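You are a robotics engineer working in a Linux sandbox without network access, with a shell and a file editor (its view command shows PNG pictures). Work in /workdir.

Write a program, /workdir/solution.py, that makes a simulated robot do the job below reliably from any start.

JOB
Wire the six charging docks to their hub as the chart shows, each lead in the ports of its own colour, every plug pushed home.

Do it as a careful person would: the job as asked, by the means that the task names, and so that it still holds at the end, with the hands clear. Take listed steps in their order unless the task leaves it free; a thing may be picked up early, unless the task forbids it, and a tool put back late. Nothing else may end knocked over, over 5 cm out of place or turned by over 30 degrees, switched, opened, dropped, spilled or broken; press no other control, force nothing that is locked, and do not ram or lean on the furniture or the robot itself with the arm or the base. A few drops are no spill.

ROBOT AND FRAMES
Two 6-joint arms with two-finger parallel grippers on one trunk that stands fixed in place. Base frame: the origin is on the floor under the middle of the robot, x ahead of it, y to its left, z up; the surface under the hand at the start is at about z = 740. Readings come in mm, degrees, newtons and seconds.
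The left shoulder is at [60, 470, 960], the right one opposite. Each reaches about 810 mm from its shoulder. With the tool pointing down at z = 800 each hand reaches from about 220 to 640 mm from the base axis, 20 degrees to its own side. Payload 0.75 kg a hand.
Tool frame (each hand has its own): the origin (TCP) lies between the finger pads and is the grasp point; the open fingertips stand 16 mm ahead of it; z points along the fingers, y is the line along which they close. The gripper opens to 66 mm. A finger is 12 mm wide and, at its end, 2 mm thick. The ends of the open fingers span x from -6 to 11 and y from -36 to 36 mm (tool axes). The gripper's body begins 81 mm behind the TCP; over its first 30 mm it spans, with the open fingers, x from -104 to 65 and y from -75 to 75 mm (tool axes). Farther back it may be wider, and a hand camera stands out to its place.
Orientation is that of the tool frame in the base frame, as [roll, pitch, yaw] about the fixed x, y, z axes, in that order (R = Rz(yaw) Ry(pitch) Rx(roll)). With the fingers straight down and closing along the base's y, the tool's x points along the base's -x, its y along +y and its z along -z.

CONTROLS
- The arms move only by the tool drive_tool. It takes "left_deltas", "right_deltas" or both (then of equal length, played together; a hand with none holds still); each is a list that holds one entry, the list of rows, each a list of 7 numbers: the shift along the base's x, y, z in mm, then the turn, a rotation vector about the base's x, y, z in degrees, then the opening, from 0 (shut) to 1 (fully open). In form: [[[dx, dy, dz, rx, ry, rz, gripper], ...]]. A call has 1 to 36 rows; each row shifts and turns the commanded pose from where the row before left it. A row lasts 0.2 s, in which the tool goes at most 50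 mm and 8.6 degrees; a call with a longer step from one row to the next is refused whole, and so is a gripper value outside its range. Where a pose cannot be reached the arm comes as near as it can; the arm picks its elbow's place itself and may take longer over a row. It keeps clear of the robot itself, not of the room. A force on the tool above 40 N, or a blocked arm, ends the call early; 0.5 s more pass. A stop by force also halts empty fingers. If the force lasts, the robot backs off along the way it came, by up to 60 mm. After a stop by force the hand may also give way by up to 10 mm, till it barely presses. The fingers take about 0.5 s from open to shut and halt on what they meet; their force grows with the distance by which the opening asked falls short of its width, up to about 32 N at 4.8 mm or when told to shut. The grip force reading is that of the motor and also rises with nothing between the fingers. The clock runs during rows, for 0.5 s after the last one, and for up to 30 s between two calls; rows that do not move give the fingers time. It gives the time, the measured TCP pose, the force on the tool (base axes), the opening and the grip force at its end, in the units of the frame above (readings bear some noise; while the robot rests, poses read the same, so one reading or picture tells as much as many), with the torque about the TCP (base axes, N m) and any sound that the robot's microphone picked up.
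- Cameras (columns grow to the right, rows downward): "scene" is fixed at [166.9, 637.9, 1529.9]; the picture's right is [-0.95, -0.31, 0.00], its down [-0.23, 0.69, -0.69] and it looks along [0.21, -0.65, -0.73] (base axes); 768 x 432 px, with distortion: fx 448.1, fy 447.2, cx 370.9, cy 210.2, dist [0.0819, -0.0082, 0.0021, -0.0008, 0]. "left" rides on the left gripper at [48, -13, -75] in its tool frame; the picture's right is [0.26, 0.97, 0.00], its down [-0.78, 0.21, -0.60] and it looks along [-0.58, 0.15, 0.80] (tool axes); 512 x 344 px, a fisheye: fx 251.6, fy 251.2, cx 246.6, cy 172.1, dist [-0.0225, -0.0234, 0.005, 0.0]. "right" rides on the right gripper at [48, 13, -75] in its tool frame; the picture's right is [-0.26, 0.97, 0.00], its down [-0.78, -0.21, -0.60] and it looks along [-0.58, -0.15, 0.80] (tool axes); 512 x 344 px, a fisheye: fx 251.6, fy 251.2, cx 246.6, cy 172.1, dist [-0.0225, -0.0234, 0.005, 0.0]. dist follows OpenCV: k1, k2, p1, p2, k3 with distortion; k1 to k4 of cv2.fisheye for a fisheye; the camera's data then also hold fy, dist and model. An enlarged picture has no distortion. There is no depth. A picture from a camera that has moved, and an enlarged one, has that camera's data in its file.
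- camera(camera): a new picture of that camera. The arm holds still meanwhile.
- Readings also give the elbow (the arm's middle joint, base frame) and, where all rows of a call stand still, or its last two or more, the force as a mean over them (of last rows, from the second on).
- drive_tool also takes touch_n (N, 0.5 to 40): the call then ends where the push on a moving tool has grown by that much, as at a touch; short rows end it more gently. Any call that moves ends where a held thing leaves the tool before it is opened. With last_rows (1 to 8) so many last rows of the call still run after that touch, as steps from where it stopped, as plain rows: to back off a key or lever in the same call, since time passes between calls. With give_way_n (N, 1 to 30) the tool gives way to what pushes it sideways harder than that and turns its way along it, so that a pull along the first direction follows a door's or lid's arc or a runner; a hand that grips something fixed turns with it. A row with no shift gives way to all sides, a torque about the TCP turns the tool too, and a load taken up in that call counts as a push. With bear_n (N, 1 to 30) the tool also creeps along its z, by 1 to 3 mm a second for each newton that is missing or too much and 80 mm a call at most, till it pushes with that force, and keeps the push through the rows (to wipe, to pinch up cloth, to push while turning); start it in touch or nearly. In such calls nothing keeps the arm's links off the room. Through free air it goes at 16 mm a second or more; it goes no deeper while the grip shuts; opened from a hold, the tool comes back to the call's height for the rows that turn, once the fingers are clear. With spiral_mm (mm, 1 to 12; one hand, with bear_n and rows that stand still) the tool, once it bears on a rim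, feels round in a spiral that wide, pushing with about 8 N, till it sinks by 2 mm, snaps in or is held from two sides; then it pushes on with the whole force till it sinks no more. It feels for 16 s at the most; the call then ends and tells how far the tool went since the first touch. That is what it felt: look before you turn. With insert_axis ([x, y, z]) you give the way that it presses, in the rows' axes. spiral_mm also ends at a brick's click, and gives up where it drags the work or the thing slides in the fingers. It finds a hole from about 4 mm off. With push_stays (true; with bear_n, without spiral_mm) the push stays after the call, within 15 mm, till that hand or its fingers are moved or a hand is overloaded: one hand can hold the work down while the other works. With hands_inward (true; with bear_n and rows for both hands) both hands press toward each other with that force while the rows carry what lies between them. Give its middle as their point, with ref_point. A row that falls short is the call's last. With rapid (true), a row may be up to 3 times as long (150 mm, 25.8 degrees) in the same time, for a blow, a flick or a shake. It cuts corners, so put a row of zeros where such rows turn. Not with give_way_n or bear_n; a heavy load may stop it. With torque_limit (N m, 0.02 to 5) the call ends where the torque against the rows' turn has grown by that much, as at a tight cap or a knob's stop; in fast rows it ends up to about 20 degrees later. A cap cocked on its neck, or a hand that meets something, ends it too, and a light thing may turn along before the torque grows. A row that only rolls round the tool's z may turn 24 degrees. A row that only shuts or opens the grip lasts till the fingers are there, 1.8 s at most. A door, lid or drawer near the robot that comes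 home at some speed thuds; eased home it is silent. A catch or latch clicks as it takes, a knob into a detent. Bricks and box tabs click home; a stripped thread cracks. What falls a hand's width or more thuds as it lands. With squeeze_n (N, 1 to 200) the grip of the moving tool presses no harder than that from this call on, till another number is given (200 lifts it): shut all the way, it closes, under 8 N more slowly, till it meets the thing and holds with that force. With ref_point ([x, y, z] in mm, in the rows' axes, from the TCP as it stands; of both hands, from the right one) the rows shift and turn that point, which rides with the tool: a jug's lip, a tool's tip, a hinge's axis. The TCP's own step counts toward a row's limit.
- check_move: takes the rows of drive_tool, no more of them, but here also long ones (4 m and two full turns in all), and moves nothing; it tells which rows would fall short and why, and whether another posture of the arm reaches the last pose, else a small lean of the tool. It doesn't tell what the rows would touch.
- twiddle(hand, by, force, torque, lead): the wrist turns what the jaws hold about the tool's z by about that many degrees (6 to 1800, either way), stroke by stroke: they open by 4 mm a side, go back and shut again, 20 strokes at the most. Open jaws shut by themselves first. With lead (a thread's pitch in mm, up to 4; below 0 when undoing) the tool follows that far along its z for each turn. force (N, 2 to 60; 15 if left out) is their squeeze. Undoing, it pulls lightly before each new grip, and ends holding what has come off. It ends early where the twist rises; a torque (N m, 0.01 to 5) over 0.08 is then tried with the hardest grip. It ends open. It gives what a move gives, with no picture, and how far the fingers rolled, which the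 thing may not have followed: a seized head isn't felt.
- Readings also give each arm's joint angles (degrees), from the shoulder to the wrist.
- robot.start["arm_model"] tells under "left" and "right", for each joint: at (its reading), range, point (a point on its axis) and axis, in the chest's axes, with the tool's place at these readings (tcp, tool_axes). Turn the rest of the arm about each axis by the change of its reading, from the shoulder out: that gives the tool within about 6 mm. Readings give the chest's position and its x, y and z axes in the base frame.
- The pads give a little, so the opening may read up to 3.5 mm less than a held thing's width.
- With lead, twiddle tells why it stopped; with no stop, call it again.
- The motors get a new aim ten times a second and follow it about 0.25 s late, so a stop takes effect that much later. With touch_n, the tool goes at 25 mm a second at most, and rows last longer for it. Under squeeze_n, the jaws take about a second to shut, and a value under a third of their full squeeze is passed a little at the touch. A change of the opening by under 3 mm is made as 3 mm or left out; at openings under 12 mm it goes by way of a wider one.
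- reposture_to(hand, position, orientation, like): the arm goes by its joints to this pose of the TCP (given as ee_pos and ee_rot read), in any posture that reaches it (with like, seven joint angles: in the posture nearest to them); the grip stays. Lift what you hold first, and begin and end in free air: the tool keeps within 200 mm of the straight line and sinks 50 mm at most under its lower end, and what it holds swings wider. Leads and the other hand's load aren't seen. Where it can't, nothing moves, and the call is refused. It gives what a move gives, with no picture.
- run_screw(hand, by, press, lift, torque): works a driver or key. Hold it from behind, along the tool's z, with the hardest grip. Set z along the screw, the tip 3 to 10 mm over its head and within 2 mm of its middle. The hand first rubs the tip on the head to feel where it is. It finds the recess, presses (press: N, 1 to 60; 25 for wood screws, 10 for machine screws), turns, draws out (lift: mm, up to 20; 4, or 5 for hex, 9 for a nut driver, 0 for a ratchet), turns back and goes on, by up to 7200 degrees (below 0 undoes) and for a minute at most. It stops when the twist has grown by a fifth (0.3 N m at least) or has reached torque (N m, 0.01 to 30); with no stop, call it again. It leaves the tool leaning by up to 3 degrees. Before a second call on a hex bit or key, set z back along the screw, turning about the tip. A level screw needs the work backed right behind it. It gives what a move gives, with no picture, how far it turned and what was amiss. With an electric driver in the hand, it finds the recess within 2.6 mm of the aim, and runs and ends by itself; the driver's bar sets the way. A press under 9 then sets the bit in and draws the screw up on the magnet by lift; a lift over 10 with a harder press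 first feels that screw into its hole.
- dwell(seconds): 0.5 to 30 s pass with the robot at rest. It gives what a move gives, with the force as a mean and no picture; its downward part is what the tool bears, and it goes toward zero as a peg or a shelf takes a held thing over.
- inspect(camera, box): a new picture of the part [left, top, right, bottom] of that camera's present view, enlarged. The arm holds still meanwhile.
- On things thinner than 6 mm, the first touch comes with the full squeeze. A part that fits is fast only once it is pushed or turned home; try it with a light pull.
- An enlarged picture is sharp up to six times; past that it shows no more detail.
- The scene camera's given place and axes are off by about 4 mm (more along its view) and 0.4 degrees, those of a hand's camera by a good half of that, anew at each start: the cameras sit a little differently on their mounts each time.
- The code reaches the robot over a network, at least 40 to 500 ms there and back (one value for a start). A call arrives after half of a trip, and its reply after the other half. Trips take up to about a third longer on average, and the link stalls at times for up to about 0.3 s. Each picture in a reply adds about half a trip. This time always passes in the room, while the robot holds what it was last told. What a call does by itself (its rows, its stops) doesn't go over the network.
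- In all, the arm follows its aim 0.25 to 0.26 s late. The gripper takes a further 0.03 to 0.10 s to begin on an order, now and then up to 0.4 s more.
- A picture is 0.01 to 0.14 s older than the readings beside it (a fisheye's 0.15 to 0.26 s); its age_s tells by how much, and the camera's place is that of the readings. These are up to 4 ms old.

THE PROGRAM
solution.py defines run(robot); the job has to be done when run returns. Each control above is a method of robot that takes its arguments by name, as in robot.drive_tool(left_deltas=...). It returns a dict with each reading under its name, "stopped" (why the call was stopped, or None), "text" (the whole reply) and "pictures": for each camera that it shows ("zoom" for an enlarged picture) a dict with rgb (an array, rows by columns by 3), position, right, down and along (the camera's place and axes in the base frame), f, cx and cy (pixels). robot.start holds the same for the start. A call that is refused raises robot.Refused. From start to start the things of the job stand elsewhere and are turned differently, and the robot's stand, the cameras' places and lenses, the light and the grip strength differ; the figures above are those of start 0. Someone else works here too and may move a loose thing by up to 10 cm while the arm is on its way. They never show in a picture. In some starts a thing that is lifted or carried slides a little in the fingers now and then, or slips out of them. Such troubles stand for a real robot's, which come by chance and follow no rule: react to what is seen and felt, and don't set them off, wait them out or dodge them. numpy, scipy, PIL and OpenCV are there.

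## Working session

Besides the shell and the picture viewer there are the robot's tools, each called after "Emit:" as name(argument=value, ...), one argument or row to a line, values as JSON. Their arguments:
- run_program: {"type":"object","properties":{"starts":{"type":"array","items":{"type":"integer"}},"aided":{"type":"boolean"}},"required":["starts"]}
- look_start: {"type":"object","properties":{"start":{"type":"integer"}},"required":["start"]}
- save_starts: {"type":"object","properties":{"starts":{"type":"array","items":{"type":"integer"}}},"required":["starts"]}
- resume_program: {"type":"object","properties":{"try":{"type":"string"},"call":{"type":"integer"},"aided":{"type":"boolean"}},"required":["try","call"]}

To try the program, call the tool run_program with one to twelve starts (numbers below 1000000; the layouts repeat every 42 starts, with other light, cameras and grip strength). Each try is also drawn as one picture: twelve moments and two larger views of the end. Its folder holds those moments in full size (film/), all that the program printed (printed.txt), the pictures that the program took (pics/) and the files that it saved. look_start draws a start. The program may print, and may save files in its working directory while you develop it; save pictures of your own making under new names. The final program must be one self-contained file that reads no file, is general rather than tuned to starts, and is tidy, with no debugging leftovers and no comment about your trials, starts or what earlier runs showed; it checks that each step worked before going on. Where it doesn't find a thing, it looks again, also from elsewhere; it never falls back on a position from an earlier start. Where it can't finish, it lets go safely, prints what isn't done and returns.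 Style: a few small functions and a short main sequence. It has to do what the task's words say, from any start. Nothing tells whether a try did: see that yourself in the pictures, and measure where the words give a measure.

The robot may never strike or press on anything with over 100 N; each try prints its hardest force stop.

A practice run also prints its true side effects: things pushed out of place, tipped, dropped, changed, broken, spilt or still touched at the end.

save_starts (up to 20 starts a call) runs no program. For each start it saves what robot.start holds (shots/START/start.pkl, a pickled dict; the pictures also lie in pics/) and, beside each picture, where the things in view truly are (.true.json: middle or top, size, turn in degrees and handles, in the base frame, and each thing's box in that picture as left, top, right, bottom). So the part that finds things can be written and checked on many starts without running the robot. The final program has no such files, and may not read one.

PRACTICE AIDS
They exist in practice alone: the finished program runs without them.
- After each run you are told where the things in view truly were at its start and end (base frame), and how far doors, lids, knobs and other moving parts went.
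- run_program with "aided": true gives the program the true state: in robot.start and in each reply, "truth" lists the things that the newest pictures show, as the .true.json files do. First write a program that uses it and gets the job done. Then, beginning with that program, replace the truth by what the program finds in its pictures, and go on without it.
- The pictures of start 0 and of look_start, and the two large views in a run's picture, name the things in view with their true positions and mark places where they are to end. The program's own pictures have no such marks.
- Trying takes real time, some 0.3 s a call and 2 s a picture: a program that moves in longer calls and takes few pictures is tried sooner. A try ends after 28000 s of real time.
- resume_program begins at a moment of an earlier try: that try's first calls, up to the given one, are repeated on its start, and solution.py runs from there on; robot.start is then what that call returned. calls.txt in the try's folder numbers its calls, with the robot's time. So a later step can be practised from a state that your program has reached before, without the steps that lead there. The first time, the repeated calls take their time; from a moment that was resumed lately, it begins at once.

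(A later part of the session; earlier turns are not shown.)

```bash
cd /workdir && cat parts/40_find.py
```

```text
# ---------------------------------------------------------------- finding things


def find_hub(bench, arm):
    """A picture from high up that shows the hub, and the hub's pose in the camera's frame."""
    for y, tilt in ((80, 35), (200, 30), (0, 35), (80, 20)):
        if bench.visit([hand([310, y * arm.sign, 1000], 0, tilt)], [arm]):
            view = arm.look()
            starts = [inv(view.pose) @ pose([520, 0, TABLE + PORT_HEIGHT + z], turn([0, 0, yaw]))
                      for yaw in range(-12, 13, 4) for z in (-15, 15)]
            _, T = max((search(view, HUB, T, grid(7, 160, 300, 0), 4) for T in starts), key=lambda r: r[0])
            T, match = fit(view, HUB, T, [20, 20, 20, 5, 5, 5], (6, 4, 3, 2, 1, 1))
            if match.mean() > 0.45:
                return view, T
    raise Lost("the hub was not found")


def adjust(sights, hub):
    """Find the arms' joint errors, their cameras' mounts and the hub's pose that explain all sights of the hub."""
    arms = list(sights)

    def unpack(x):
        return pose([*x[:2], TABLE + PORT_HEIGHT], turn([0, 0, x[2]])), zip(arms, x[3:].reshape(-1, 2, 6))

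    def misses(x):
        (hub, parts), out = unpack(x), []
        for arm, (error, mount) in parts:
            out += [error / [1, 1, 1, 4, 4, 4], mount / [1.5, 1.5, 1.5, 0.3, 0.3, 0.3]]
            for q, T in sights[arm]:
                seen = arm.forward(q + error) @ nudged(arm.read_mount, mount) @ T
                out.append(step_between(hub, seen) / [1, 1, 1, 0.4, 0.4, 0.4])
        return np.concatenate(out)

    found = least_squares(misses, np.r_[hub[:2, 3], np.zeros(1 + 12 * len(arms))], loss="soft_l1", f_scale=2, max_nfev=30)
    hub, parts = unpack(found.x)
    for arm, (error, mount) in parts:
        arm.error, arm.mount = error, nudged(arm.read_mount, mount)
    log("adjust", found.x, np.sqrt(np.mean(found.fun ** 2)))  # DBG
    return hub


def calibrate(bench):
    """Look at the hub with both hands from several sides, to place it and to correct the arms' readings."""
    sights = {}
    for arm in bench.arms:
        view, T = find_hub(bench, arm)
        sights[arm] = [(view.joints, T)]
        bench.hub = adjust(sights, view.pose @ T)
        for x, y, z, yaw, tilt in ((-130, 0, 130, 0, 40), (-110, 70, 70, -25, 25), (-110, -50, 70, 25, 25),
                                   (-100, 0, 65, 0, 25), (-60, 0, 150, 0, 10)):
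            spot = bench.hub @ hand([x, y * arm.sign, z], yaw * arm.sign, tilt)
            if bench.visit([shifted(spot, [-k, k * arm.sign, 0]) for k in range(0, 150, 15)], [arm]):
                view = arm.look(bench.hub[:3, 3], 230)
                _, T = search(view, HUB, inv(view.pose) @ bench.hub, grid(3, 15, 15, 9), 3)
                T, match = fit(view, HUB, T, [10, 10, 10, 3, 3, 3], (4, 2, 1, 0.5, 0.5))
                if match.mean() > 0.3:
                    sights[arm].append((view.joints, T))
                    bench.hub = adjust(sights, bench.hub)
    bench.ports.update({(colour, "flat"): bench.hub @ pose([0, y, 0]) for colour, y in HUB_Y.items()})


def find_docks(bench):
    """Find each dock's port by its coloured marks, on either side of the hub."""
    for y in (-250, 250, -190, 190, -330, 330):
        missing = [colour for colour in COLOURS if (colour, "round") not in bench.ports]
        arm = missing and bench.visit([bench.hub @ hand([-120, y, 150], 0, 35)])
        if not arm:
            continue
        wide = arm.look()
        for colour in missing:
            shapes, row = port_shapes(colour, "round"), bench.hub @ pose([0, 290 * np.sign(y), 0])
            score, T = search(wide, shapes[:2], inv(wide.pose) @ row, grid(3, 30, 160, 6), 2.5)
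            if score > 0.5:
                view = arm.look(carry(wide.pose, T[:3, 3]), 100)
                _, T = search(view, shapes[:2], inv(view.pose) @ wide.pose @ T, grid(2, 10, 12, 4), 2)
                T, match = fit(view, shapes, T, [5, 5, 5, 1, 1, 2], (3, 2, 1, 0.5, 0.5))
                log("dock", colour, round(score, 2), step_between(bench.hub, view.pose @ T)[:3], match)  # DBG
                if match[0] > 0.6:
                    bench.ports[colour, "round"] = pose((view.pose @ T)[:3, 3], bench.hub[:3, :3])


def on_table(view, mask, x, y):
    """The values of a picture's mask at these places on the table."""
    places = np.dstack([x, y, np.full_like(x, TABLE + PLUG_HEIGHT / 2)])
    return sample(mask, view.pixels(carry(inv(view.pose), places)))


def other_leads(view, colour):
    return sum(view.mask(other) for other in COLOURS if other != colour)


def clutter(view, mask, plug, xs, ys):
    """How much of an area, given in a plug's frame, a mask takes up."""
    x, y, _ = carry(plug, np.dstack(np.meshgrid(xs, ys, [0]))).T
    return on_table(view, mask, x, y).mean()


def overlaid(view, key, plug):
    """Whether another lead lies on top of a plug."""
    top = grid(0.5, 11, PLUG_WIDTH[key[1]] / 2 - 2, 0) + [-1, 0, 4]
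    return sample(other_leads(view, key[0]), view.pixels(carry(inv(view.pose) @ plug, top))[None]).mean() > 0.07


def trace_cord(view, colour, plug):
    """Level frames, CORD_STEP apart, along the cord behind a plug as far as it shows."""
    mask, places = view.mask(colour) + 0.25 * other_leads(view, colour), [plug @ pose([-NOSE - 8, 0, 0])]
    while len(places) < 40:
        ways = [(places[-1] @ pose(rotation=turn([0, 0, bend])), 1 - abs(bend) / 300) for bend in range(-72, 73, 6)]
        scores = [weight * clutter(view, mask, way, np.arange(-12, -1), [-1, 0, 1]) for way, weight in ways]
        if max(scores) < 0.12:
            break
        places.append(ways[np.argmax(scores)][0] @ pose([-CORD_STEP, 0, 0]))
    return places


def at_height(view, point, z):
    """The point at height z on the line of sight through this one."""
    eye = view.pose[:3, 3]
    return eye + (point - eye) * (z - eye[2]) / (point[2] - eye[2])


def blots(bench, colour):
    """Places on the free table where the overview shows this colour thicker than a cord."""
    view, (x, y) = bench.overview, np.meshgrid(np.arange(150, 780, 1.5), np.arange(-850, 850, 1.5))
    own, others = [(on_table(view, mask, x, y) > 0.5).astype(np.uint8)
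                   for mask in (view.mask(colour), other_leads(view, colour))]
    own |= others & cv2.morphologyEx(own, cv2.MORPH_CLOSE, np.ones((5, 5)))
    count, _, stats, middles = cv2.connectedComponentsWithStats(
        (cv2.distanceTransform(own, cv2.DIST_L2, 5) > 3).astype(np.uint8))
    places = [np.r_[middles[i] * 1.5 + [150, -850], TABLE + PLUG_HEIGHT / 2]
              for i in range(1, count) if 3 < stats[i, cv2.CC_STAT_AREA] < 600]
    return [p for p in places for x, y, _ in [carry(inv(bench.hub), p)] if x < (-5 if abs(y) < STATION_END else 150)]


def free_outline(view, T, points, owner):
    """The parts of a plug's outline where body, sleeve and cord don't run into each other."""
    pixels, margin = view.pixels(carry(T, points)), 0.3 * view.scale(T[:3, 3])
    body = np.r_[points[owner == 0], plate(8, 8, 4, (-NOSE, 0, 0))]
    tail = np.r_[points[owner == 1], plate(4, 4, 2, (-NOSE - 13, 0, 0))]
    end = (points[:, 0] < -NOSE - 9.9) & (abs(points[:, 1]) < 1.8)
    return ~np.where(owner == 0, covered(view, carry(T, tail), pixels, margin),
                     covered(view, carry(T, body), pixels, margin) | end)


def likeness(view, shapes, T):
    """How well a plug's colour ends at its outline, where no other lead lies over it."""
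    colour = shapes[0][0]
    (body, body_out), (sleeve, sleeve_out) = [outline(view, T, points) for _, points, _ in shapes]
    points, owner = np.r_[body, sleeve], np.repeat([0, 1], [len(body), len(sleeve)])
    pixels = view.pixels(carry(T, points))[None]
    out = np.r_[body_out, sleeve_out] * max(0.9 * view.scale(T[:3, 3]), 2)
    ends = (sample(view.mask(colour), pixels - out) - sample(view.mask(colour), pixels + out))[0]
    free = free_outline(view, T, points, owner) * (1 + owner)
    bare = free * (sample(other_leads(view, colour), pixels - out)[0] < 0.3)
    return (ends * bare).sum() / max(bare.sum(), 0.7 * free.sum())


def refit_lying(view, colour, kind, plug, reach):
    """Match and pose of a plug that lies within reach mm of this pose."""
    shapes = plug_shapes(colour, kind)
    _, T = search(view, shapes, inv(view.pose) @ plug, grid(2, reach, reach, 0) @ plug[:3, :3], 1.5)
    T, _ = fit(view, shapes, T, [3, 3, 3, 12, 5, 5], (3, 2, 1, 1, 0.5), free_outline)
    return likeness(view, shapes, T), view.pose @ T


def fit_lying(view, colour, kinds, middle):
    """Match, kind and pose of a plug that lies on the table about here."""
    results = []
    for kind, roll in [("round", 0), *[("flat", roll) for roll in (0, 30, -30, 90)]]:
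        if kind in kinds and not (roll and max(r[0] for r in results) > 0.85):
            shapes, shifts = plug_shapes(colour, kind), grid(2, 12, 12, 0) @ turn([roll, 0, 0])
            starts = [pose(middle + [0, 0, 2.5 * bool(roll)], euler("ZX", [yaw, roll])) for yaw in range(0, 360, 12)]
            _, T = max((search(view, shapes, inv(view.pose) @ T, shifts, 1.5) for T in starts), key=lambda r: r[0])
            for half_turn in (np.eye(4), pose(rotation=euler("XZX", [-roll, 180, roll]))):
                match, plug = refit_lying(view, colour, kind, view.pose @ T @ half_turn, 8)
                results.append((match - 0.1 * bool(roll), kind, plug))
    best = max(results, key=lambda r: r[0])
    log("lying", colour, best[1], np.array([m for m, k, _ in results]), best[2][:3, 3], rpy(best[2]))  # DBG
    return best


def look_down(bench, spot, height=270.0):
    """Take an overview of the table from as nearly above this spot as a hand can get."""
    shifts = sorted(((back, aside) for back in (-30, 20, 80, 150, 220, 300) for aside in range(-180, 181, 60)),
                    key=lambda s: np.hypot(s[0] - 20, s[1]))
    eyes = [hand([spot[0] - back, spot[1] + aside, TABLE + height], 0, np.degrees(np.arctan2(back, height)) - 18)
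            for back, aside in shifts]
    bench.visit([eye @ pose([-48, 0, 75]) for eye in eyes])
    TAG[0] = "wide"  # DBG
    bench.overview = bench.at_work.look()


def examine(bench, colour, kinds, middle):
    """Look closely, from above, at a blot; gives the match, kind and pose of the plug there, and the picture."""
    if norm(middle[:2] - bench.overview.pose[:2, 3] - [20, 0]) > 90:
        look_down(bench, middle)
        middle = min(blots(bench, colour) + [middle], key=lambda m: norm(m - middle) or 40)
    TAG[0] = "blot"  # DBG
    view = bench.at_work.look(middle, 90)
    return *fit_lying(view, colour, kinds, middle), view


def mate_of(key):
    return key[0], "round" if key[1] == "flat" else "flat"


def find_plug(bench, key):
    """Pose of a loose plug and a close picture of it; the table is searched from where it was last seen outward."""
    (colour, kind), port, mate = key, bench.ports[key], mate_of(key)
    guess = bench.last_seen.get(key, carry(port, [-140, 0.3 * (port[1, 3] - bench.hub[1, 3]), 0]))
    taken = carry(bench.ports[mate], [-NOSE, 0, 0]) if mate in bench.pushed else np.zeros(3)
    spots = [(x, y) for y in range(-640, 641, 160) for x in (270, 470)]
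    tried, doubtful = [], []
    for spot in [guess, *sorted(spots, key=lambda s: norm(guess[:2] - s))]:
        look_down(bench, spot)
        found = [m for m in blots(bench, colour) if norm(at_height(bench.overview, m, taken[2]) - taken) > 24]
        for middle in sorted(found, key=lambda m: norm(m - guess)):
            if sum(norm(middle - m) < 25 for m in tried) < 3:
                tried.append(middle)
                match, seen, plug, view = examine(bench, colour, [kind] if mate in bench.home else PLUG_WIDTH, middle)
                if match > 0.45 and abs(plug[2, 3] - TABLE - 8) < 10:
                    bench.last_seen[colour, seen] = plug[:3, 3]
                    if seen == kind:
                        if match > 0.68 or any(norm(plug[:3, 3] - p[:3, 3]) < 5 and plug[:3, 0] @ p[:3, 0] > 0.97
                                               for p in doubtful):
                            return plug, view
                        doubtful.append(plug)
    raise Lost("it was not found")
```

```bash
cd /workdir && cat parts/50_work.py
```

```text
# ---------------------------------------------------------------- taking a plug and laying it down

HOVER = 55.0
NEAR_STAND = 240.0
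CORD_OPENING = 18.0
TILTS = (25, 30, 20, 35, 40, 45)
ROLLS = {"flat": (0,), "round": (0, -15, 15, -22, 22)}  # about the port's axis, to keep the wrist bent
HOLDS = (-1, -5, -9, 3)  # places along a plug to take it by


class Loose(NamedTuple):
    """A plug on the table, with how much lies beside each of its HOLDS and how often it was tried there."""
    key: tuple
    pose: np.ndarray
    crowded: np.ndarray
    tries: int


class Grip(NamedTuple):
    """How the hand stands to a lying plug: three angles, the place along it, and the fingertips' height."""
    tilt: float
    lean: float = 0
    twist: float = 0
    along: float = HOLDS[0]
    rise: float = 0

    def tool(self, opening=28.0):
        """The tool's pose in the plug's frame."""
        R = euler("ZX", [self.twist, self.lean]) @ hand((0, 0, 0), 0, self.tilt)[:3, :3]
        tips = np.r_[finger(opening, 1)[0], finger(opening, -1)[0]] - [0, 0, 12]
        return pose([self.along, 0, self.rise - PLUG_HEIGHT / 2 - (tips @ R[2]).min()], R) @ pose([0, 0, -12])


def raised(T, height=HOVER):
    return shifted(T, [0, 0, height])


def levelled(plug):
    """The frame in which a plug is gripped: level, and half a plug's height above the table."""
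    return pose([*plug[:2, 3], TABLE + PLUG_HEIGHT / 2], turn([0, 0, np.degrees(np.arctan2(plug[1, 0], plug[0, 0]))]))


def roll_of(plug):
    """How far a plug is rolled off its broad side."""
    return (np.degrees(np.arctan2(plug[2, 1], plug[2, 2])) + 90) % 180 - 90


def seated(port, roll):
    return port @ SEAT @ pose(rotation=turn([roll, 0, 0]))


def way_in(bench, key, roll, tool):
    """Tool poses for plugging in: beside the port's axis, on it, home, and lifted off."""
    port = bench.ports[key]
    aside = 32 * np.sign(bench.ports.get(mate_of(key), bench.hub)[1, 3] - port[1, 3])
    return [seated(port @ pose(shift), roll) @ tool for shift in ([-55, aside, 18], [-38, 0, 0], [0, 0, 0], [-10, 0, 55])]


def entries(bench, key):
    """Arms, tilts and rolls with which a plug can be put into its port, even if it sits askew; the best first."""
    def rolls(arm, tilt):
        for roll in ROLLS[key[1]]:
            poses, askew = [way_in(bench, key, roll, Grip(t).tool()) for t in (tilt, tilt - 3.5)]
            if bench.posture(arm, poses, 20, 13) is not None and bench.posture(arm, askew[1:3], 0, 5) is not None:
                yield roll

    found = [(arm, tilt, next(rolls(arm, tilt), None)) for tilt in TILTS for arm in bench.arms]
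    found = [entry for entry in found if entry[2] is not None]
    if not found:
        raise Lost("no hand reaches its port")
    return found


def reach_down(bench, arm, goal, plugs=()):
    """The posture above a tool pose on the table, or None if the arm can't get down there."""
    return bench.posture(arm, [raised(goal), goal], 30, plugs=plugs)


def crowding(view, key, plug):
    """How much of the fingers' room beside each of a plug's HOLDS is taken up by leads."""
    sides = np.outer([1, -1], PLUG_WIDTH[key[1]] / 2 + np.arange(-2, 8))
    return np.array([clutter(view, other_leads(view, key[0]), plug, x + np.arange(-9, 10), sides)
                     + clutter(view, view.mask(key[0]), plug, x + np.arange(-9, 10), sides[:, 6:]) / 2 for x in HOLDS])


def any_grips(along, rise, leans):
    """Grips that do for moving a thing on the table, the least awkward first."""
    grips = [Grip(tilt, lean, twist + back, along, rise) for tilt in (20, 10, 0, 32) for back in (0, 180)
             for lean in leans for twist in (0, 15, -15, 30, -30)]
    return sorted(grips, key=lambda g: abs(g.tilt - 20) / 4 + abs(g.lean) + abs((g.twist + 90) % 180 - 90) * 0.7 + g.twist / 60)


def choose_grip(bench, loose):
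    """Arm, posture and grip to take a plug with, and the roll to plug it in at (None if the grip won't do for that).

    Each earlier try at this place leads to another choice. The fingertips stay above what lies beside the plug.
    """
    level, roll = levelled(loose.pose), roll_of(loose.pose) * (loose.key[1] == "flat")
    best = np.argmin(loose.crowded + 0.006 * np.roll(np.arange(len(HOLDS)), loose.tries) ** 2)
    along, rise = HOLDS[best], 3.5 * (loose.crowded[best] > 0.04)
    usual = np.clip((roll + 45) % 90 - 45, -24, 24) * 0.8 * (abs(roll) > 6)
    direct = entries(bench, loose.key) if abs(roll) < 45 else []
    options = [(arm, Grip(tilt, usual + lean, 0, along, rise), turned) for steep in (False, True)
               for leans in ((0,), (6, -6), (12, -12), (17, -17))
               for arm, tilt, turned in direct if (tilt > direct[0][1] + 6) == steep for lean in leans]
    options += [(arm, grip, None) for grip in any_grips(along, rise, (0, 8, -8, 15, -15, 22, -22)) for arm in bench.arms]
    fits = ((arm, reach_down(bench, arm, level @ grip.tool(), bench.home), grip, turned) for arm, grip, turned in options)
    return next(islice((choice for choice in fits if choice[1] is not None), loose.tries, None), None)


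def pinch(arm, goal, widest, grip=Grip(0)):
    """Go down to the goal, where the fingertips feel for the table unless the grip is a raised one, and shut them."""
    depth, opening = np.median(arm.pad_depths or [0]), arm.opening
    arm.move(raised(goal, 15), speed=5)
    arm.move(raised(goal, depth - 3.5 * (not grip.rise)), speed=5, free=False)
    show(arm, goal, "down")  # DBG
    above = arm.tool()[2, 3] - goal[2, 3]
    if arm.pad_depths and above > depth + 6.5:
        raise Setback("the fingers came down on something")
    if abs(grip.lean) < 10 and not grip.rise:
        arm.pad_depths.append(min(above, depth + 3))
    arm.grip(0)
    show(arm, goal, "shut")  # DBG
    if not holds(arm) or arm.get("grip_width") > widest:
        arm.grip(opening)
        raise Setback("the fingers missed it or caught something else")


def pick(arm, key, plug, grip):
    """Take a plug off the table from above it; gives its expected pose in the hand camera's frame."""
    side, width = np.median(arm.pad_sides or [0]), PLUG_WIDTH[key[1]]
    arm.opening = width + (10 if arm.pad_sides else 18) + 12 * abs(np.sin(np.radians(grip.twist)))
    tool = grip.tool(arm.opening) @ pose([0, -side, 0])
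    arm.move(raised(levelled(plug) @ tool, 38))
    TAG[0] = "hover"  # DBG
    view = arm.look(plug[:3, 3], 75)
    match, seen = refit_lying(view, *key, plug, 12)
    log("hover", round(match, 2), step_between(plug, seen))  # DBG
    if match < 0.45 or seen[:3, 0] @ plug[:3, 0] < 0.96:
        raise Setback("it doesn't lie as it was seen")
    above = (seen[2, 3] - TABLE - PLUG_HEIGHT / 2) / 2
    seen[:3, 3] = at_height(view, seen[:3, 3], seen[2, 3] - above)
    goal = raised(levelled(seen) @ tool, above)
    pinch(arm, goal, width + (1 if grip.rise else 4.5), grip)
    x, _, z = carry(inv(arm.tool()), seen[:3, 3])
    held = pose([x, side, z], inv(grip._replace(lean=0, twist=180 * (grip.twist > 90)).tool())[:3, :3])
    arm.move(shifted(goal, [0, 0, 12] - 15 * levelled(plug)[:3, 0]), raised(goal), speed=10)
    TAG[0] = "lifted"  # DBG
    if overlaid(arm.look(carry(arm.tool(), held[:3, 3]), 60), key, arm.tool() @ held):
        release(arm, goal)
        raise Setback("another cord came up with it")
    return inv(arm.mount) @ held


def holds(arm):
    return arm.opening == 0 and arm.get("grip_width") > 0.9


def slack(bench, key, point):
    """How much of a plug's cord is to spare if it reaches from its other, seated plug to this point."""
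    mate = mate_of(key)
    return CORD_LENGTH - norm(point - carry(bench.ports[mate], [-40, 0, 0])) if mate in bench.home else np.inf


def bare_places(bench, key, yaws):
    """Places on the table for a plug, those with the fewest leads on them and nearest its port first."""
    port, view = bench.ports[key], bench.overview
    bare = 1 - other_leads(view, key[0]) - np.float32(0.1) * (view.hsv[..., 2] < 0.08)

    def cost(place):
        crowded = 1 - clutter(view, bare, place, np.arange(-30, 27, 3), np.arange(-22, 23, 3))
        taut = max(60 - slack(bench, key, place[:3, 3]), 0)
        return norm(place[:3, 3] - port[:3, 3]) + 2000 * crowded + 40 * abs(place[1, 0]) + 10 * taut

    places = [port @ pose([ahead, aside, PLUG_HEIGHT / 2 - PORT_HEIGHT], turn([0, 0, yaw]))
              for yaw in yaws for ahead in range(-105, -215, -25) for aside in range(-180, 181, 30)]
    return sorted((place for place in places if place[0, 3] > NEAR_STAND + 30), key=cost)


def lay_down(bench, arm, key, grip, tip=False):
    """Lay the held plug on a bare spot from which it can be plugged in; with tip, so that it falls flat."""
    direct, places = entries(bench, key)[:3], bare_places(bench, key, (0, 45, -45, 90, -90))
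    tools = [grip._replace(lean=lean, twist=180 * (grip.twist > 90)).tool(18) for lean in ((40, -40) if tip else (0,))]
    for strict in (True, False):
        for place in places:
            if strict and all(reach_down(bench, a, place @ Grip(t).tool(), bench.home) is None for a, t, _ in direct):
                continue
            for tool in tools:
                q = reach_down(bench, arm, place @ tool, bench.home)
                if q is not None:
                    log("lay down", carry(inv(bench.ports[key]), place[:3, 3]), rpy(place), strict, tip)  # DBG
                    bench.travel(arm, q)
                    bench.last_seen[key] = place[:3, 3]
                    return release(arm, place @ tool)
    raise Setback("there is no place to lay it down")


def release(arm, goal):
    """Lower the hand to the goal, let go and rise again."""
    arm.move(raised(goal, np.median(arm.pad_depths or [0]) + 2), speed=8, free=False)
    arm.grip(30)
    arm.move(raised(goal), speed=10)


def drags(bench, loose):
    """Ways to drag a plug backward to a bare spot by its cord, the best first: arm, posture, both tool poses, the spot."""
    view, colour, plug = bench.overview, loose.key[0], levelled(loose.pose)
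    cord, others = trace_cord(view, colour, plug), other_leads(view, colour)
    ways = [(levelled(place) - plug)[:3, 3] for place in bare_places(bench, loose.key, [0])[:40]]

    def cost(i):
        hidden = 1 - clutter(view, view.mask(colour), cord[i], np.arange(-6, 7), [0])
        return CORD_STEP * i + 200 * hidden + 1500 * clutter(view, others, cord[i], np.arange(-13, 14), np.arange(-15, 16))

    for i in sorted(range(4, len(cord), 2), key=cost)[loose.tries % 3:]:
        behind, back = CORD_STEP * i + NOSE + 8, (cord[i] - plug)[:3, 3]
        ends = [(plug[:3, 3] + way, plug[:3, 3] + way * (1 + behind / norm(way)))
                for way in sorted(ways, key=lambda way: way @ back < 0.3 * norm(way) * norm(back)) if norm(way) > 70]
        for grip, arm in product(any_grips(0, 0, (0, 7, -7)), bench.arms):
            goal = cord[i] @ grip.tool(CORD_OPENING) @ pose([0, -np.median(arm.pad_sides or [0]), 0])
            if reach_down(bench, arm, goal, bench.home) is None:
                continue
            for spot, end in ends:
                far = shifted(goal, end - cord[i][:3, 3] + [0, 0, 5])
                q = bench.posture(arm, [raised(goal), goal, far, raised(far)], 30, plugs=bench.home)
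                if q is not None and slack(bench, loose.key, end) > behind:
                    log("DRAW", loose.key, arm.side, i, round(cost(i)), np.array(grip), cord[i][:3, 3], spot, end)  # DBG
                    yield arm, q, goal, far, spot


def draw_out(bench, loose):
    """Take a hemmed-in plug's cord where that lies free, and drag the plug out; False if no hand can."""
    for arm, q, goal, far, spot in drags(bench, loose):
        bench.travel(arm, q)
        arm.grip(CORD_OPENING)
        TAG[0] = "cord"; arm.look()  # DBG
        pinch(arm, goal, 4.5)
        bench.last_seen[loose.key] = spot
        arm.move(raised(stepped(goal, step_between(goal, far) / 8), 38), raised(far, 30), speed=9, free=False)
        show(arm, far, "drawn"); arm.look()  # DBG
        release(arm, far)
        return True
    return False


def rake(bench, loose):
    """With the fingertips, draw a plug toward the middle of the free table; False if no hand can."""
    (x, y, _), way = loose.pose[:3, 3], np.sign((STAND_EDGE + bench.hub[0, 3]) / 2 - loose.pose[0, 3])
    for beyond in (20, 16, 12, 8, 4, 0, -4):
        corner = [x - way * beyond, y, TABLE + 4 + 0.4 * max(12 - beyond, 0)]
        start = hand(corner, 0, -32 * way) @ pose([6 * way, 0, -16])
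        end = shifted(start, [way * (60 + beyond), 0, 0])
        for arm in sorted(bench.arms, key=lambda arm: -arm.sign * y):
            q = bench.posture(arm, [raised(end), raised(start, 25), start, end], 14, 0, bench.home)
            if q is not None:
                log("RAKE", loose.key, arm.side, beyond, loose.pose[:3, 3])  # DBG
                bench.travel(arm, q)
                bench.last_seen[loose.key], arm.opening = loose.pose[:3, 3] + [70 * way, 0, 0], 14
                arm.move(raised(start, 25), speed=10)
                arm.move(start, speed=5, free=False)
                show(arm, start, "rake")  # DBG
                arm.move(end, raised(end), speed=7, free=False)
                return True
    return False


# ---------------------------------------------------------------- plugging in

OFFSETS = ((0, 0), (0, 0), (0, 1.3), (0, -1.3), (1, 0), (-1, 0))  # mm aside and up, from try to try
PUSHES = ((0, 0), (8, 0), (6, 0), (5, 0), (4, 0), (2, 1.5), (2, -1.5), (2, 1), (2, -1))  # N more, and mm up
FLUSH = 0.8


def between_fingers(view, T, points, owner):
    """The parts of a held plug's outline that the fingers neither hide nor shade."""
    return free_outline(view, T, points, owner) & ~((abs(points[:, 1]) > 4) & (abs(points[:, 0]) < 12))


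def measure_held(arm, key, expected):
    """Pose of the held plug in the hand camera's frame."""
    if not holds(arm):
        raise Setback("it is not in the fingers")
    flat, wider = key[1] == "flat", arm.get("grip_width") - PLUG_WIDTH[key[1]] + 1.1
    TAG[0] = "held"  # DBG
    view, shapes = arm.look(carry(arm.tool() @ arm.mount @ expected, [-3, 0, 0]), 60), plug_shapes(*key)
    roll, results = 45 * (wider > 2.5 and not flat), []
    for pitch in (0, -10, 10, -22, 22):
        start, guess = [expected @ pose(rotation=euler("YX", [p, roll])) for p in (pitch, 0)]
        shifts = grid(1, 6, 2 if arm.pad_sides else 6, 3) @ turn([roll, 0, 0])
        T, match = fit(view, shapes, guess, [3, 3, 3, 2 if flat else 10, 8, 1 + roll / 8], seen=between_fingers,
                       start=search(view, shapes, start, shifts, 1.2)[1])
        results.append((match.mean(), T))
        if match.mean() > 0.85:
            break
    match, T = max(results, key=lambda r: r[0])
    log("held", np.array([m for m, _ in results]), step_between(np.eye(4), inv(expected) @ T), arm.get("grip_width"))  # DBG
    LOG[-1].update(H=T, H0=expected, key=key)  # DBG
    if match < 0.45 or not -1.8 < wider < (1.8 if flat else 5.5):
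        raise Setback("it doesn't sit well in the fingers")
    arm.pad_sides.append((arm.mount @ T)[1, 3])
    return T if flat else nudged(T, [0, 0, 0, turn_of(inv(T) @ expected)[0], 0, 0])


def measure_port(view, key, port, seen=None):
    """Pose of a port that is expected about here (None if it doesn't show), and whether its hole shows."""
    shapes = port_shapes(*key)
    _, T = search(view, shapes, inv(view.pose) @ port, grid(1, 6, 7, 5), 1.2)
    T, match = fit(view, shapes, T, [4, 4, 4, 0.6, 0.6, 0.6], seen=seen)
    log("port", step_between(port, view.pose @ T)[:3], match)  # DBG
    LOG[-1].update(T=T, key=key)  # DBG
    return pose((view.pose @ T)[:3, 3], port[:3, :3]) if np.sort(match)[1:].mean() > 0.35 else None, match[2] > 0.4


def push(bench, arm, key, port, seat):
    """Push the held plug along the port's axis, harder and harder and at last with a wiggle; True once it is in."""
    axis, up = port[:3, 0], port[:3, 2]

    def depth():
        return (arm.tool()[:3, 3] - seat[:3, 3]) @ axis

    def bear(force, lift=0):
        goal = shifted(seat, axis * np.clip(depth() + 2, -7, 1) + up * lift)
        q = arm.solve(goal, arm.joints())
        way = np.sign(q - arm.solve(shifted(goal, -5 * axis - 4 * lift * up), q))
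        step = step_between(arm.aim, arm.command(q + arm.strain(q, port[:3, 3], force * axis), way))
        went = arm.send([stepped(arm.aim, step * min(k / 3, 1)) for k in range(1, 6)])
        log("  push", force, lift, step_between(seat, arm.tool())[:3], arm.get("ft_force"), notes(arm.reading) or "")  # DBG
        return went

    bench.pushed.append(key)
    force, arm.heard_snap = 0, False
    for more, lift in PUSHES:
        force += more * (norm(arm.get("ft_force")) < 32)
        went = bear(force, lift)
        if arm.heard_snap or not went:
            break
    if arm.heard_snap and went:
        bear(min(force, 21))
    arm.move(arm.tool(), free=False)
    if arm.heard_snap:
        bench.latched.add(key)
    return arm.heard_snap or depth() > -4.5


def let_go(arm, key, port):
    arm.grip(PLUG_WIDTH[key[1]] + 8)
    arm.move(shifted(arm.tool(), port[:3, :3] @ [-10, 0, HOVER]), speed=8)


def insert(bench, arm, key, expected, roll):
    """Put the held plug into its port and let go of it; a miss is drawn back and tried a little aside."""
    port, half = bench.ports[key], PLUG_WIDTH[key[1]] / 2

    def past_fingers(view, T, points, owner):
        _, y, z = (points @ turn([roll, 0, 0])).T
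        return (abs(y * arm.sign - 5.5) < half + 5) & (z > -12.5)

    def way(held):
        poses = way_in(bench, key, roll, inv(arm.mount @ held))
        q = bench.posture(arm, poses, 20, 5)
        if q is None:
            raise Setback("the port is out of reach as the plug sits in the fingers")
        return q, *poses[:2]

    bench.travel(arm, way(expected)[0])
    for dy, dz in OFFSETS:
        held = measure_held(arm, key, expected)
        _, aside, ahead = way(held)
        arm.move(ahead, speed=8)
        TAG[0] = "port"  # DBG
        seen, _ = measure_port(arm.look(carry(port, [0, 0, 3]), 80), key, port, past_fingers)
        if seen is not None:
            seat = seated(seen @ pose([0, dy, dz]), roll) @ inv(arm.mount @ held)
            arm.move(shifted(seat, -24 * port[:3, 0]), speed=5)
            arm.move(shifted(seat, -14 * port[:3, 0]), speed=3)
            log("  from", step_between(seat, arm.tool()))  # DBG
            if push(bench, arm, key, seen, seat):
                return let_go(arm, key, port)
        arm.move(ahead, aside, speed=6)
    raise Setback("it doesn't go in")


def look_at_port(bench, key):
    """Look down on a port; gives its pose and how far its plug stands off or askew (None if the port is empty)."""
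    port, shapes = bench.ports[key], plug_shapes(*key)
    arm, tilt, roll = entries(bench, key)[0]
    bench.visit([way_in(bench, key, roll, Grip(tilt).tool())[3]], [arm])
    TAG[0] = "check"  # DBG
    view = arm.look(carry(port, [-12, 0, 5]), 95)
    seen, empty = measure_port(view, key, port)
    port = port if seen is None else seen
    seat = inv(view.pose) @ seated(port, roll)
    score, plug = search(view, shapes, seat @ pose([-3, 0, 0]), grid(0.5, 5, 1.5, 0), 1.0)
    plug, sure = fit(view, shapes, seat, [5, 1, 0.3, 1 if key[1] == "flat" else 15, 1, 3], seen=free_outline, start=plug)
    log("home?", round(score, 2), step_between(np.eye(4), inv(seat) @ plug), sure)  # DBG
    x, y, _ = (inv(seat) @ plug)[:3, 3]
    return port, None if empty or score < 0.15 else max(-x, 2 * abs(y) - 1.6)


def press_home(bench, key, port, gap):
    """Take hold of a plug that stands off its port, and push it home."""
    arm, tilt, roll = entries(bench, key)[0]
    seat = seated(port, roll) @ Grip(tilt, along=-3).tool() @ pose([0, -np.median(arm.pad_sides or [0]), 0])
    start, arm.opening = shifted(seat, -gap * port[:3, 0]), PLUG_WIDTH[key[1]] + 11
    arm.move(start @ pose([0, 0, -22]), speed=8)
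    arm.move(start, speed=5, free=False)
    arm.grip(0)
    log("PRESS", key, arm.get("grip_width"))  # DBG
    try:
        push(bench, arm, key, port, seat)
    finally:
        let_go(arm, key, port)


# ---------------------------------------------------------------- the job


def take(bench, loose):
    """Take a plug and plug it in, or else lay it where it can be taken better; False if no hand can get at it."""
    choice, key = choose_grip(bench, loose), loose.key
    if choice is None:
        return False
    arm, q, grip, roll = choice
    log("GRIP", key, arm.side, np.array(grip), roll, arm.reading["t"])  # DBG
    bench.travel(arm, q)
    try:
        held = pick(arm, key, loose.pose, grip)
        if roll is not None:
            insert(bench, arm, key, held, roll)
    finally:
        if holds(arm):
            lay_down(bench, arm, key, grip, key[1] == "flat" and 9 < arm.get("grip_width") < 13)
    return True


def fetch(bench, key):
    """Find a loose plug and deal with it as its place allows; further tries at one place go other ways."""
    plug, view = find_plug(bench, key)
    tries = sum(norm(place - plug[:3, 3]) < 12 for place in bench.tries)
    bench.tries.append(plug[:3, 3])
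    loose = Loose(key, plug, crowding(view, key, levelled(plug)), tries)
    log("crowded", loose.crowded, overlaid(view, key, levelled(plug)), tries)  # DBG
    if plug[0, 3] < NEAR_STAND:
        ways = rake, rake, take, draw_out
    elif overlaid(view, key, levelled(plug)) or tries and loose.crowded.max() > 0.08:
        ways = draw_out, draw_out, take, rake
    else:
        ways = take, take, draw_out, rake
    if not any(way(bench, loose) for way in np.roll(ways, -tries)):
        raise Lost("no hand can get at it where it lies")


def recover(bench):
    """After a setback, set down whatever the working hand still holds, and raise it."""
    arm = bench.at_work
    with suppress(Setback):
        if arm and holds(arm):
            arm.move(raised(arm.tool(), TABLE + 20 - arm.tool()[2, 3]), speed=6, free=False)
    with suppress(Setback):
        if arm and arm.tool()[2, 3] < TABLE + HOVER:
            arm.grip(max(arm.opening, 24))
            arm.move(raised(arm.tool(), TABLE + HOVER + 15 - arm.tool()[2, 3]), speed=10)


def connect(bench, key):
    """Bring one plug home from wherever it is, and see that it is.

    A plug is home if it has snapped in and lies flush, or nearly so after a further push.
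    """
    allowed, presses = max(bench.home.pop(key, 0) + 0.6, FLUSH), 0
    for _ in range(14):
        try:
            port, gap = look_at_port(bench, key) if key in bench.pushed else (None, None)
            if gap is None:
                bench.latched.discard(key)
                allowed, presses = FLUSH, 0
                fetch(bench, key)
            elif gap > allowed or key not in bench.latched and presses < 4:
                allowed, presses = 2.0, presses + 1
                press_home(bench, key, port, gap)
            else:
                bench.home[key] = gap
                return
        except Setback as setback:
            log("SETBACK", setback)  # DBG
            recover(bench)
            if isinstance(setback, Lost):
                return


def nearest_first(bench):
    """The leads' colours, those next to the ports first, so that no cord is drawn over a loose plug."""
    for colour in COLOURS:
        with suppress(Setback):
            find_plug(bench, (colour, "flat"))
    return sorted(COLOURS, key=lambda colour: -bench.last_seen.get((colour, "flat"), [0])[0])


def run(robot):
    bench = Bench(robot)
    try:
        for arm in bench.arms:
            bench.park(arm)
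        calibrate(bench)
        LOG[0].update(hub=bench.hub, ports=bench.ports)  # DBG
        keys = list(product(nearest_first(bench), PLUG_WIDTH))
        for _ in range(5):
            pushes = len(bench.pushed)
            find_docks(bench)
            for key in filter(bench.ports.__contains__, keys):
                connect(bench, key)
                log("RESULT", key, key in bench.home)  # DBG
            log("PASS")  # DBG
            if len(bench.pushed) == pushes:
                break
            keys.sort(key=lambda key: (key in bench.home, bench.ports.get(key, bench.hub)[1, 3]))
        bench.park(bench.at_work)
    except Setback as setback:
        print("Stopped:", setback)
        recover(bench)
    finally:  # DBG
        save()  # DBG
    missing = [f"{colour} {kind}" for colour in COLOURS for kind in PLUG_WIDTH if (colour, kind) not in bench.home]
    print("Not plugged in: " + ", ".join(missing) if missing else "All twelve plugs are home.")
```

```bash
cd /workdir && cat dbg.py && for s in 20 24 25; do echo "=== $s"; grep -nE "GRIP|DRAW|SETBACK|RAKE|PRESS|STOPPED|lay down|RESULT|PASS" runs/021_start$s/log.txt | cut -c1-200; done
```

```text
import pickle, time, glob
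np.set_printoptions(precision=2,suppress=True,linewidth=200,legacy='1.25')
LOG=[]; TAG=['']; TXT=[]
def log(*a): TXT.append(f'[{len(LOG)-1}] '+' '.join(str(x) for x in a))
def keep(a,v): LOG.append(dict(tag=TAG[0],cam=a.side,pic={k:x for k,x in v.picture.items() if k!='rgb'},pose=v.pose,mount=a.mount,tool=a.tool(),q=a.joints(),w=float(a.get('grip_width')),t=a.reading['t']))
def show(a,G=None,t=''): log(t,a.reading['t'],'' if G is None else step_between(G,a.tool())[:3],'F',a.get('ft_force'),'w',a.get('grip_width'),a.reading['stopped'] or '',notes(a.reading) or '')
def save():
    pickle.dump(LOG,open('log.pkl','wb')); open('log.txt','w').write('\n'.join(TXT)+'\n')
    print({k:sum(k in t for t in TXT) for k in ('GRIP','  from','SETBACK','STOPPED','PRESS','lay down','RAKE','DRAW','REFUSED','snap')})
def notes(r): return [x for x in r['text'].split('\n') if not x.startswith(('stops so far','left_','right_','t:','chest','left joints','right joints'))]
def rpy(T): return Rotation.from_matrix(T[:3,:3]).as_euler('xyz',degrees=True)
def load(run):
    run=glob.glob(f'/workdir/runs/{run}')[0]; L=pickle.load(open(run+'/log.pkl','rb'))
    fs=[f for f in sorted(glob.glob(run+'/pics/*.png'),key=lambda f:int(f.split('/')[-1].split('_')[0])) if '/000_' not in f]
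    for e,f in zip(L,fs): e['file']=f
    return L
def getview(e):
    v=View(dict(e['pic'],rgb=cv2.imread(e['file'])[...,::-1])); v.pose=e['pose']; return v
=== 20
73:[47] GRIP ('red', 'flat') left [20.  0.  0. -1.  0.] None 175.2
79:[49] lay down [-105.    0.  -24.] [ 0.    0.   -0.04] True False
85:[51] GRIP ('red', 'flat') right [25.  0.  0. -1.  0.] 0 225.4
102:[56] RESULT ('red', 'flat') True
108:[59] GRIP ('red', 'round') left [25.   0.   0.  -1.   3.5] 0 293.4
126:[64] RESULT ('red', 'round') True
131:[66] GRIP ('green', 'flat') right [25.  0.  0. -1.  0.] 0 358.0
148:[71] RESULT ('green', 'flat') True
153:[74] GRIP ('green', 'round') right [25.  0.  0. -1.  0.] 0 427.3
171:[79] RESULT ('green', 'round') True
175:[81] GRIP ('orange', 'flat') right [25.   0.   0.   3.   3.5] 0 487.7
180:[83] lay down [-105.   60.  -24.] [ 0.    0.   -0.04] True False
182:[83] SETBACK the port is out of reach as the plug sits in the fingers
186:[85] GRIP ('orange', 'flat') right [25.  0.  0. -1.  0.] 0 529.4
202:[90] RESULT ('orange', 'flat') True
207:[93] GRIP ('orange', 'round') right [25.  0.  0. -1.  0.] -15 591.2
225:[98] RESULT ('orange', 'round') True
229:[100] GRIP ('blue', 'flat') left [25.  0.  0. -1.  0.] 0 354.0
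247:[105] RESULT ('blue', 'flat') True
251:[107] GRIP ('blue', 'round') left [25.  0.  0. -1.  0.] 0 719.7
267:[112] RESULT ('blue', 'round') True
272:[114] GRIP ('purple', 'flat') right [25.  0.  0. -1.  0.] 0 780.6
276:[115] STOPPED right stopped in row 1 (right hand): the force on the tool passed its limit at 51 N (the readings are from after the stop); the commanded pose is now the measured one ['stopped in ro
278:[115] SETBACK the fingers missed it or caught something else
282:[117] GRIP ('purple', 'flat') right [30.   -6.66  0.   -5.    0.  ] 0 809.2
299:[122] RESULT ('purple', 'flat') True
303:[124] GRIP ('purple', 'round') right [25.  0.  0. -1.  0.] -15 873.9
320:[129] RESULT ('purple', 'round') True
324:[131] GRIP ('yellow', 'flat') right [25.  0.  0. -1.  0.] 0 933.6
341:[136] RESULT ('yellow', 'flat') True
346:[138] GRIP ('yellow', 'round') left [25.  0.  0. -1.  0.] 0 999.5
363:[143] RESULT ('yellow', 'round') True
364:[143] PASS
369:[144] RESULT ('orange', 'round') True
373:[145] RESULT ('purple', 'round') True
377:[146] RESULT ('green', 'round') True
381:[147] RESULT ('purple', 'flat') True
385:[148] RESULT ('orange', 'flat') True
389:[149] RESULT ('green', 'flat') True
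393:[150] RESULT ('yellow', 'flat') True
397:[151] RESULT ('red', 'flat') True
402:[152] RESULT ('blue', 'flat') True
406:[153] RESULT ('red', 'round') True
410:[154] RESULT ('yellow', 'round') True
414:[155] RESULT ('blue', 'round') True
415:[155] PASS
=== 24
58:[33] GRIP ('orange', 'flat') right [25.  0.  0. -1.  0.] 0 92.1
75:[38] RESULT ('orange', 'flat') True
84:[45] GRIP ('orange', 'round') right [25.  0.  0. -1.  0.] -15 158.9
102:[50] RESULT ('orange', 'round') True
106:[52] GRIP ('green', 'flat') right [20. -6.  0. -1.  0.] 0 210.8
122:[57] RESULT ('green', 'flat') True
127:[60] DRAW ('green', 'round') right 30 176 [20  0  0  0  0] [ 346.94 -364.42  746.  ] [ 350.88 -294.93  746.  ] [ 310.34 -157.8   746.  ]
135:[64] DRAW ('green', 'round') right 10 129 [20  0  0  0  0] [ 357.23 -240.33  746.  ] [ 326.9  -234.52  746.  ] [ 290.23 -183.29  746.  ]
139:[65] SETBACK the fingers missed it or caught something else
143:[67] DRAW ('green', 'round') right 10 123 [20  0  0  0  0] [ 357.53 -239.45  746.  ] [ 326.9  -234.52  746.  ] [ 290.15 -183.35  746.  ]
147:[68] SETBACK the fingers missed it or caught something else
151:[70] GRIP ('green', 'round') right [20.   0.   0.  -9.   3.5] 0 349.1
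156:[72] SETBACK another cord came up with it
160:[74] RAKE ('green', 'round') right 20 [ 375.79 -302.12  745.46]
166:[76] GRIP ('green', 'round') right [25.  0.  0. -1.  0.] 0 399.4
185:[81] lay down [-130.   -0.  -24.] [ 0.    0.   -0.97] True False
187:[81] SETBACK the port is out of reach as the plug sits in the fingers
194:[84] GRIP ('green', 'round') right [25.  0.  0. -1.  0.] 0 468.9
198:[85] STOPPED right stopped in row 1 (right hand): the force on the tool passed its limit at 54 N (the readings are from after the stop); the commanded pose is now the measured one ['stopped in row
200:[85] SETBACK the fingers missed it or caught something else
207:[88] GRIP ('green', 'round') right [30.  0.  0. -5.  0.] 0 495.3
224:[93] RESULT ('green', 'round') True
228:[95] GRIP ('blue', 'flat') right [20.  6.  0. -1.  0.] 0 545.6
244:[100] RESULT ('blue', 'flat') True
249:[102] GRIP ('blue', 'round') left [25.  0.  0. -1.  0.] 0 596.4
266:[107] RESULT ('blue', 'round') True
271:[109] GRIP ('red', 'flat') right [25. -6.  0. -1.  0.] 0 649.1
288:[114] RESULT ('red', 'flat') True
294:[117] DRAW ('red', 'round') left 4 98 [20  0  0  0  0] [410.66 166.84 746.  ] [357.41 176.43 746.  ] [320.49 163.86 746.  ]
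302:[121] GRIP ('red', 'round') left [25.  0.  0. -1.  0.] 0 738.3
319:[126] RESULT ('red', 'round') True
324:[128] GRIP ('yellow', 'flat') right [ 25. -12.   0.  -1.   0.] 0 791.6
341:[133] RESULT ('yellow', 'flat') True
346:[135] GRIP ('yellow', 'round') left [25.  0.  0. -1.  0.] 0 846.7
363:[140] RESULT ('yellow', 'round') True
368:[142] RAKE ('purple', 'flat') right 20 [ 237.9  -251.2   744.32]
374:[144] GRIP ('purple', 'flat') right [25.   0.   0.  -1.   3.5] 0 919.5
379:[146] SETBACK another cord came up with it
383:[148] DRAW ('purple', 'flat') right 6 67 [20  0  0  0  0] [ 307.06 -302.28  746.  ] [ 351.32 -329.66  746.  ] [ 373.15 -371.28  746.  ]
391:[152] GRIP ('purple', 'flat') right [30.   0.   0.  -5.   3.5] 0 980.0
408:[157] RESULT ('purple', 'flat') True
412:[159] GRIP ('purple', 'round') right [25. -6.  0. -1.  0.] -15 1034.2
429:[164] RESULT ('purple', 'round') True
430:[164] PASS
434:[165] RESULT ('orange', 'round') True
438:[166] RESULT ('purple', 'round') True
442:[167] RESULT ('green', 'round') True
446:[168] RESULT ('purple', 'flat') True
450:[169] RESULT ('orange', 'flat') True
454:[170] RESULT ('green', 'flat') True
458:[171] RESULT ('yellow', 'flat') True
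462:[172] RESULT ('red', 'flat') True
466:[173] RESULT ('blue', 'flat') True
471:[174] RESULT ('red', 'round') True
475:[175] RESULT ('yellow', 'round') True
479:[176] RESULT ('blue', 'round') True
480:[176] PASS
=== 25
56:[35] GRIP ('blue', 'flat') left [25. 12.  0. -1.  0.] 0 103.7
77:[40] RESULT ('blue', 'flat') True
82:[43] GRIP ('blue', 'round') left [ 25. -12.   0.  -1.   0.] 0 169.6
99:[48] RESULT ('blue', 'round') True
104:[50] GRIP ('red', 'flat') right [25. 12.  0. -1.  0.] 0 225.2
122:[55] RESULT ('red', 'flat') True
127:[58] GRIP ('red', 'round') left [25.  0.  0. -1.  0.] 0 282.8
143:[63] RESULT ('red', 'round') True
148:[65] GRIP ('green', 'flat') right [25.  0.  0. -1.  0.] 0 334.8
189:[74] RESULT ('green', 'flat') True
194:[77] GRIP ('green', 'round') right [25.  0.  0. -1.  0.] 0 447.8
211:[82] RESULT ('green', 'round') True
215:[84] GRIP ('orange', 'flat') right [25.  0.  0. -1.  0.] 0 496.7
231:[89] RESULT ('orange', 'flat') True
236:[92] GRIP ('orange', 'round') right [25.  0.  0. -1.  0.] -15 550.5
254:[97] RESULT ('orange', 'round') True
259:[99] GRIP ('yellow', 'flat') left [40.  0.  0. -1.  0.] 0 605.6
277:[104] RESULT ('yellow', 'flat') True
282:[106] GRIP ('yellow', 'round') left [25.  0.  0. -1.  0.] 0 667.9
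300:[111] RESULT ('yellow', 'round') True
305:[113] GRIP ('purple', 'flat') right [25.  0.  0. -1.  0.] 0 722.5
322:[118] RESULT ('purple', 'flat') True
326:[120] GRIP ('purple', 'round') right [25.  0.  0. -1.  0.] 0 776.3
343:[125] RESULT ('purple', 'round') True
344:[125] PASS
348:[126] RESULT ('orange', 'round') True
352:[127] RESULT ('purple', 'round') True
356:[128] RESULT ('green', 'round') True
360:[129] RESULT ('purple', 'flat') True
364:[130] RESULT ('orange', 'flat') True
368:[131] RESULT ('green', 'flat') True
372:[132] RESULT ('yellow', 'flat') True
377:[133] RESULT ('red', 'flat') True
381:[134] PRESS ('blue', 'flat') 16.1
394:[135] RESULT ('blue', 'flat') True
398:[136] RESULT ('red', 'round') True
402:[137] RESULT ('yellow', 'round') True
406:[138] RESULT ('blue', 'round') True
407:[138] PASS
412:[139] RESULT ('orange', 'round') True
416:[140] RESULT ('purple', 'round') True
420:[141] RESULT ('green', 'round') True
424:[142] RESULT ('purple', 'flat') True
428:[143] RESULT ('orange', 'flat') True
432:[144] RESULT ('green', 'flat') True
436:[145] RESULT ('yellow', 'flat') True
441:[146] RESULT ('red', 'flat') True
445:[147] RESULT ('blue', 'flat') True
449:[148] RESULT ('red', 'round') True
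453:[149] RESULT ('yellow', 'round') True
457:[150] RESULT ('blue', 'round') True
458:[150] PASS
```

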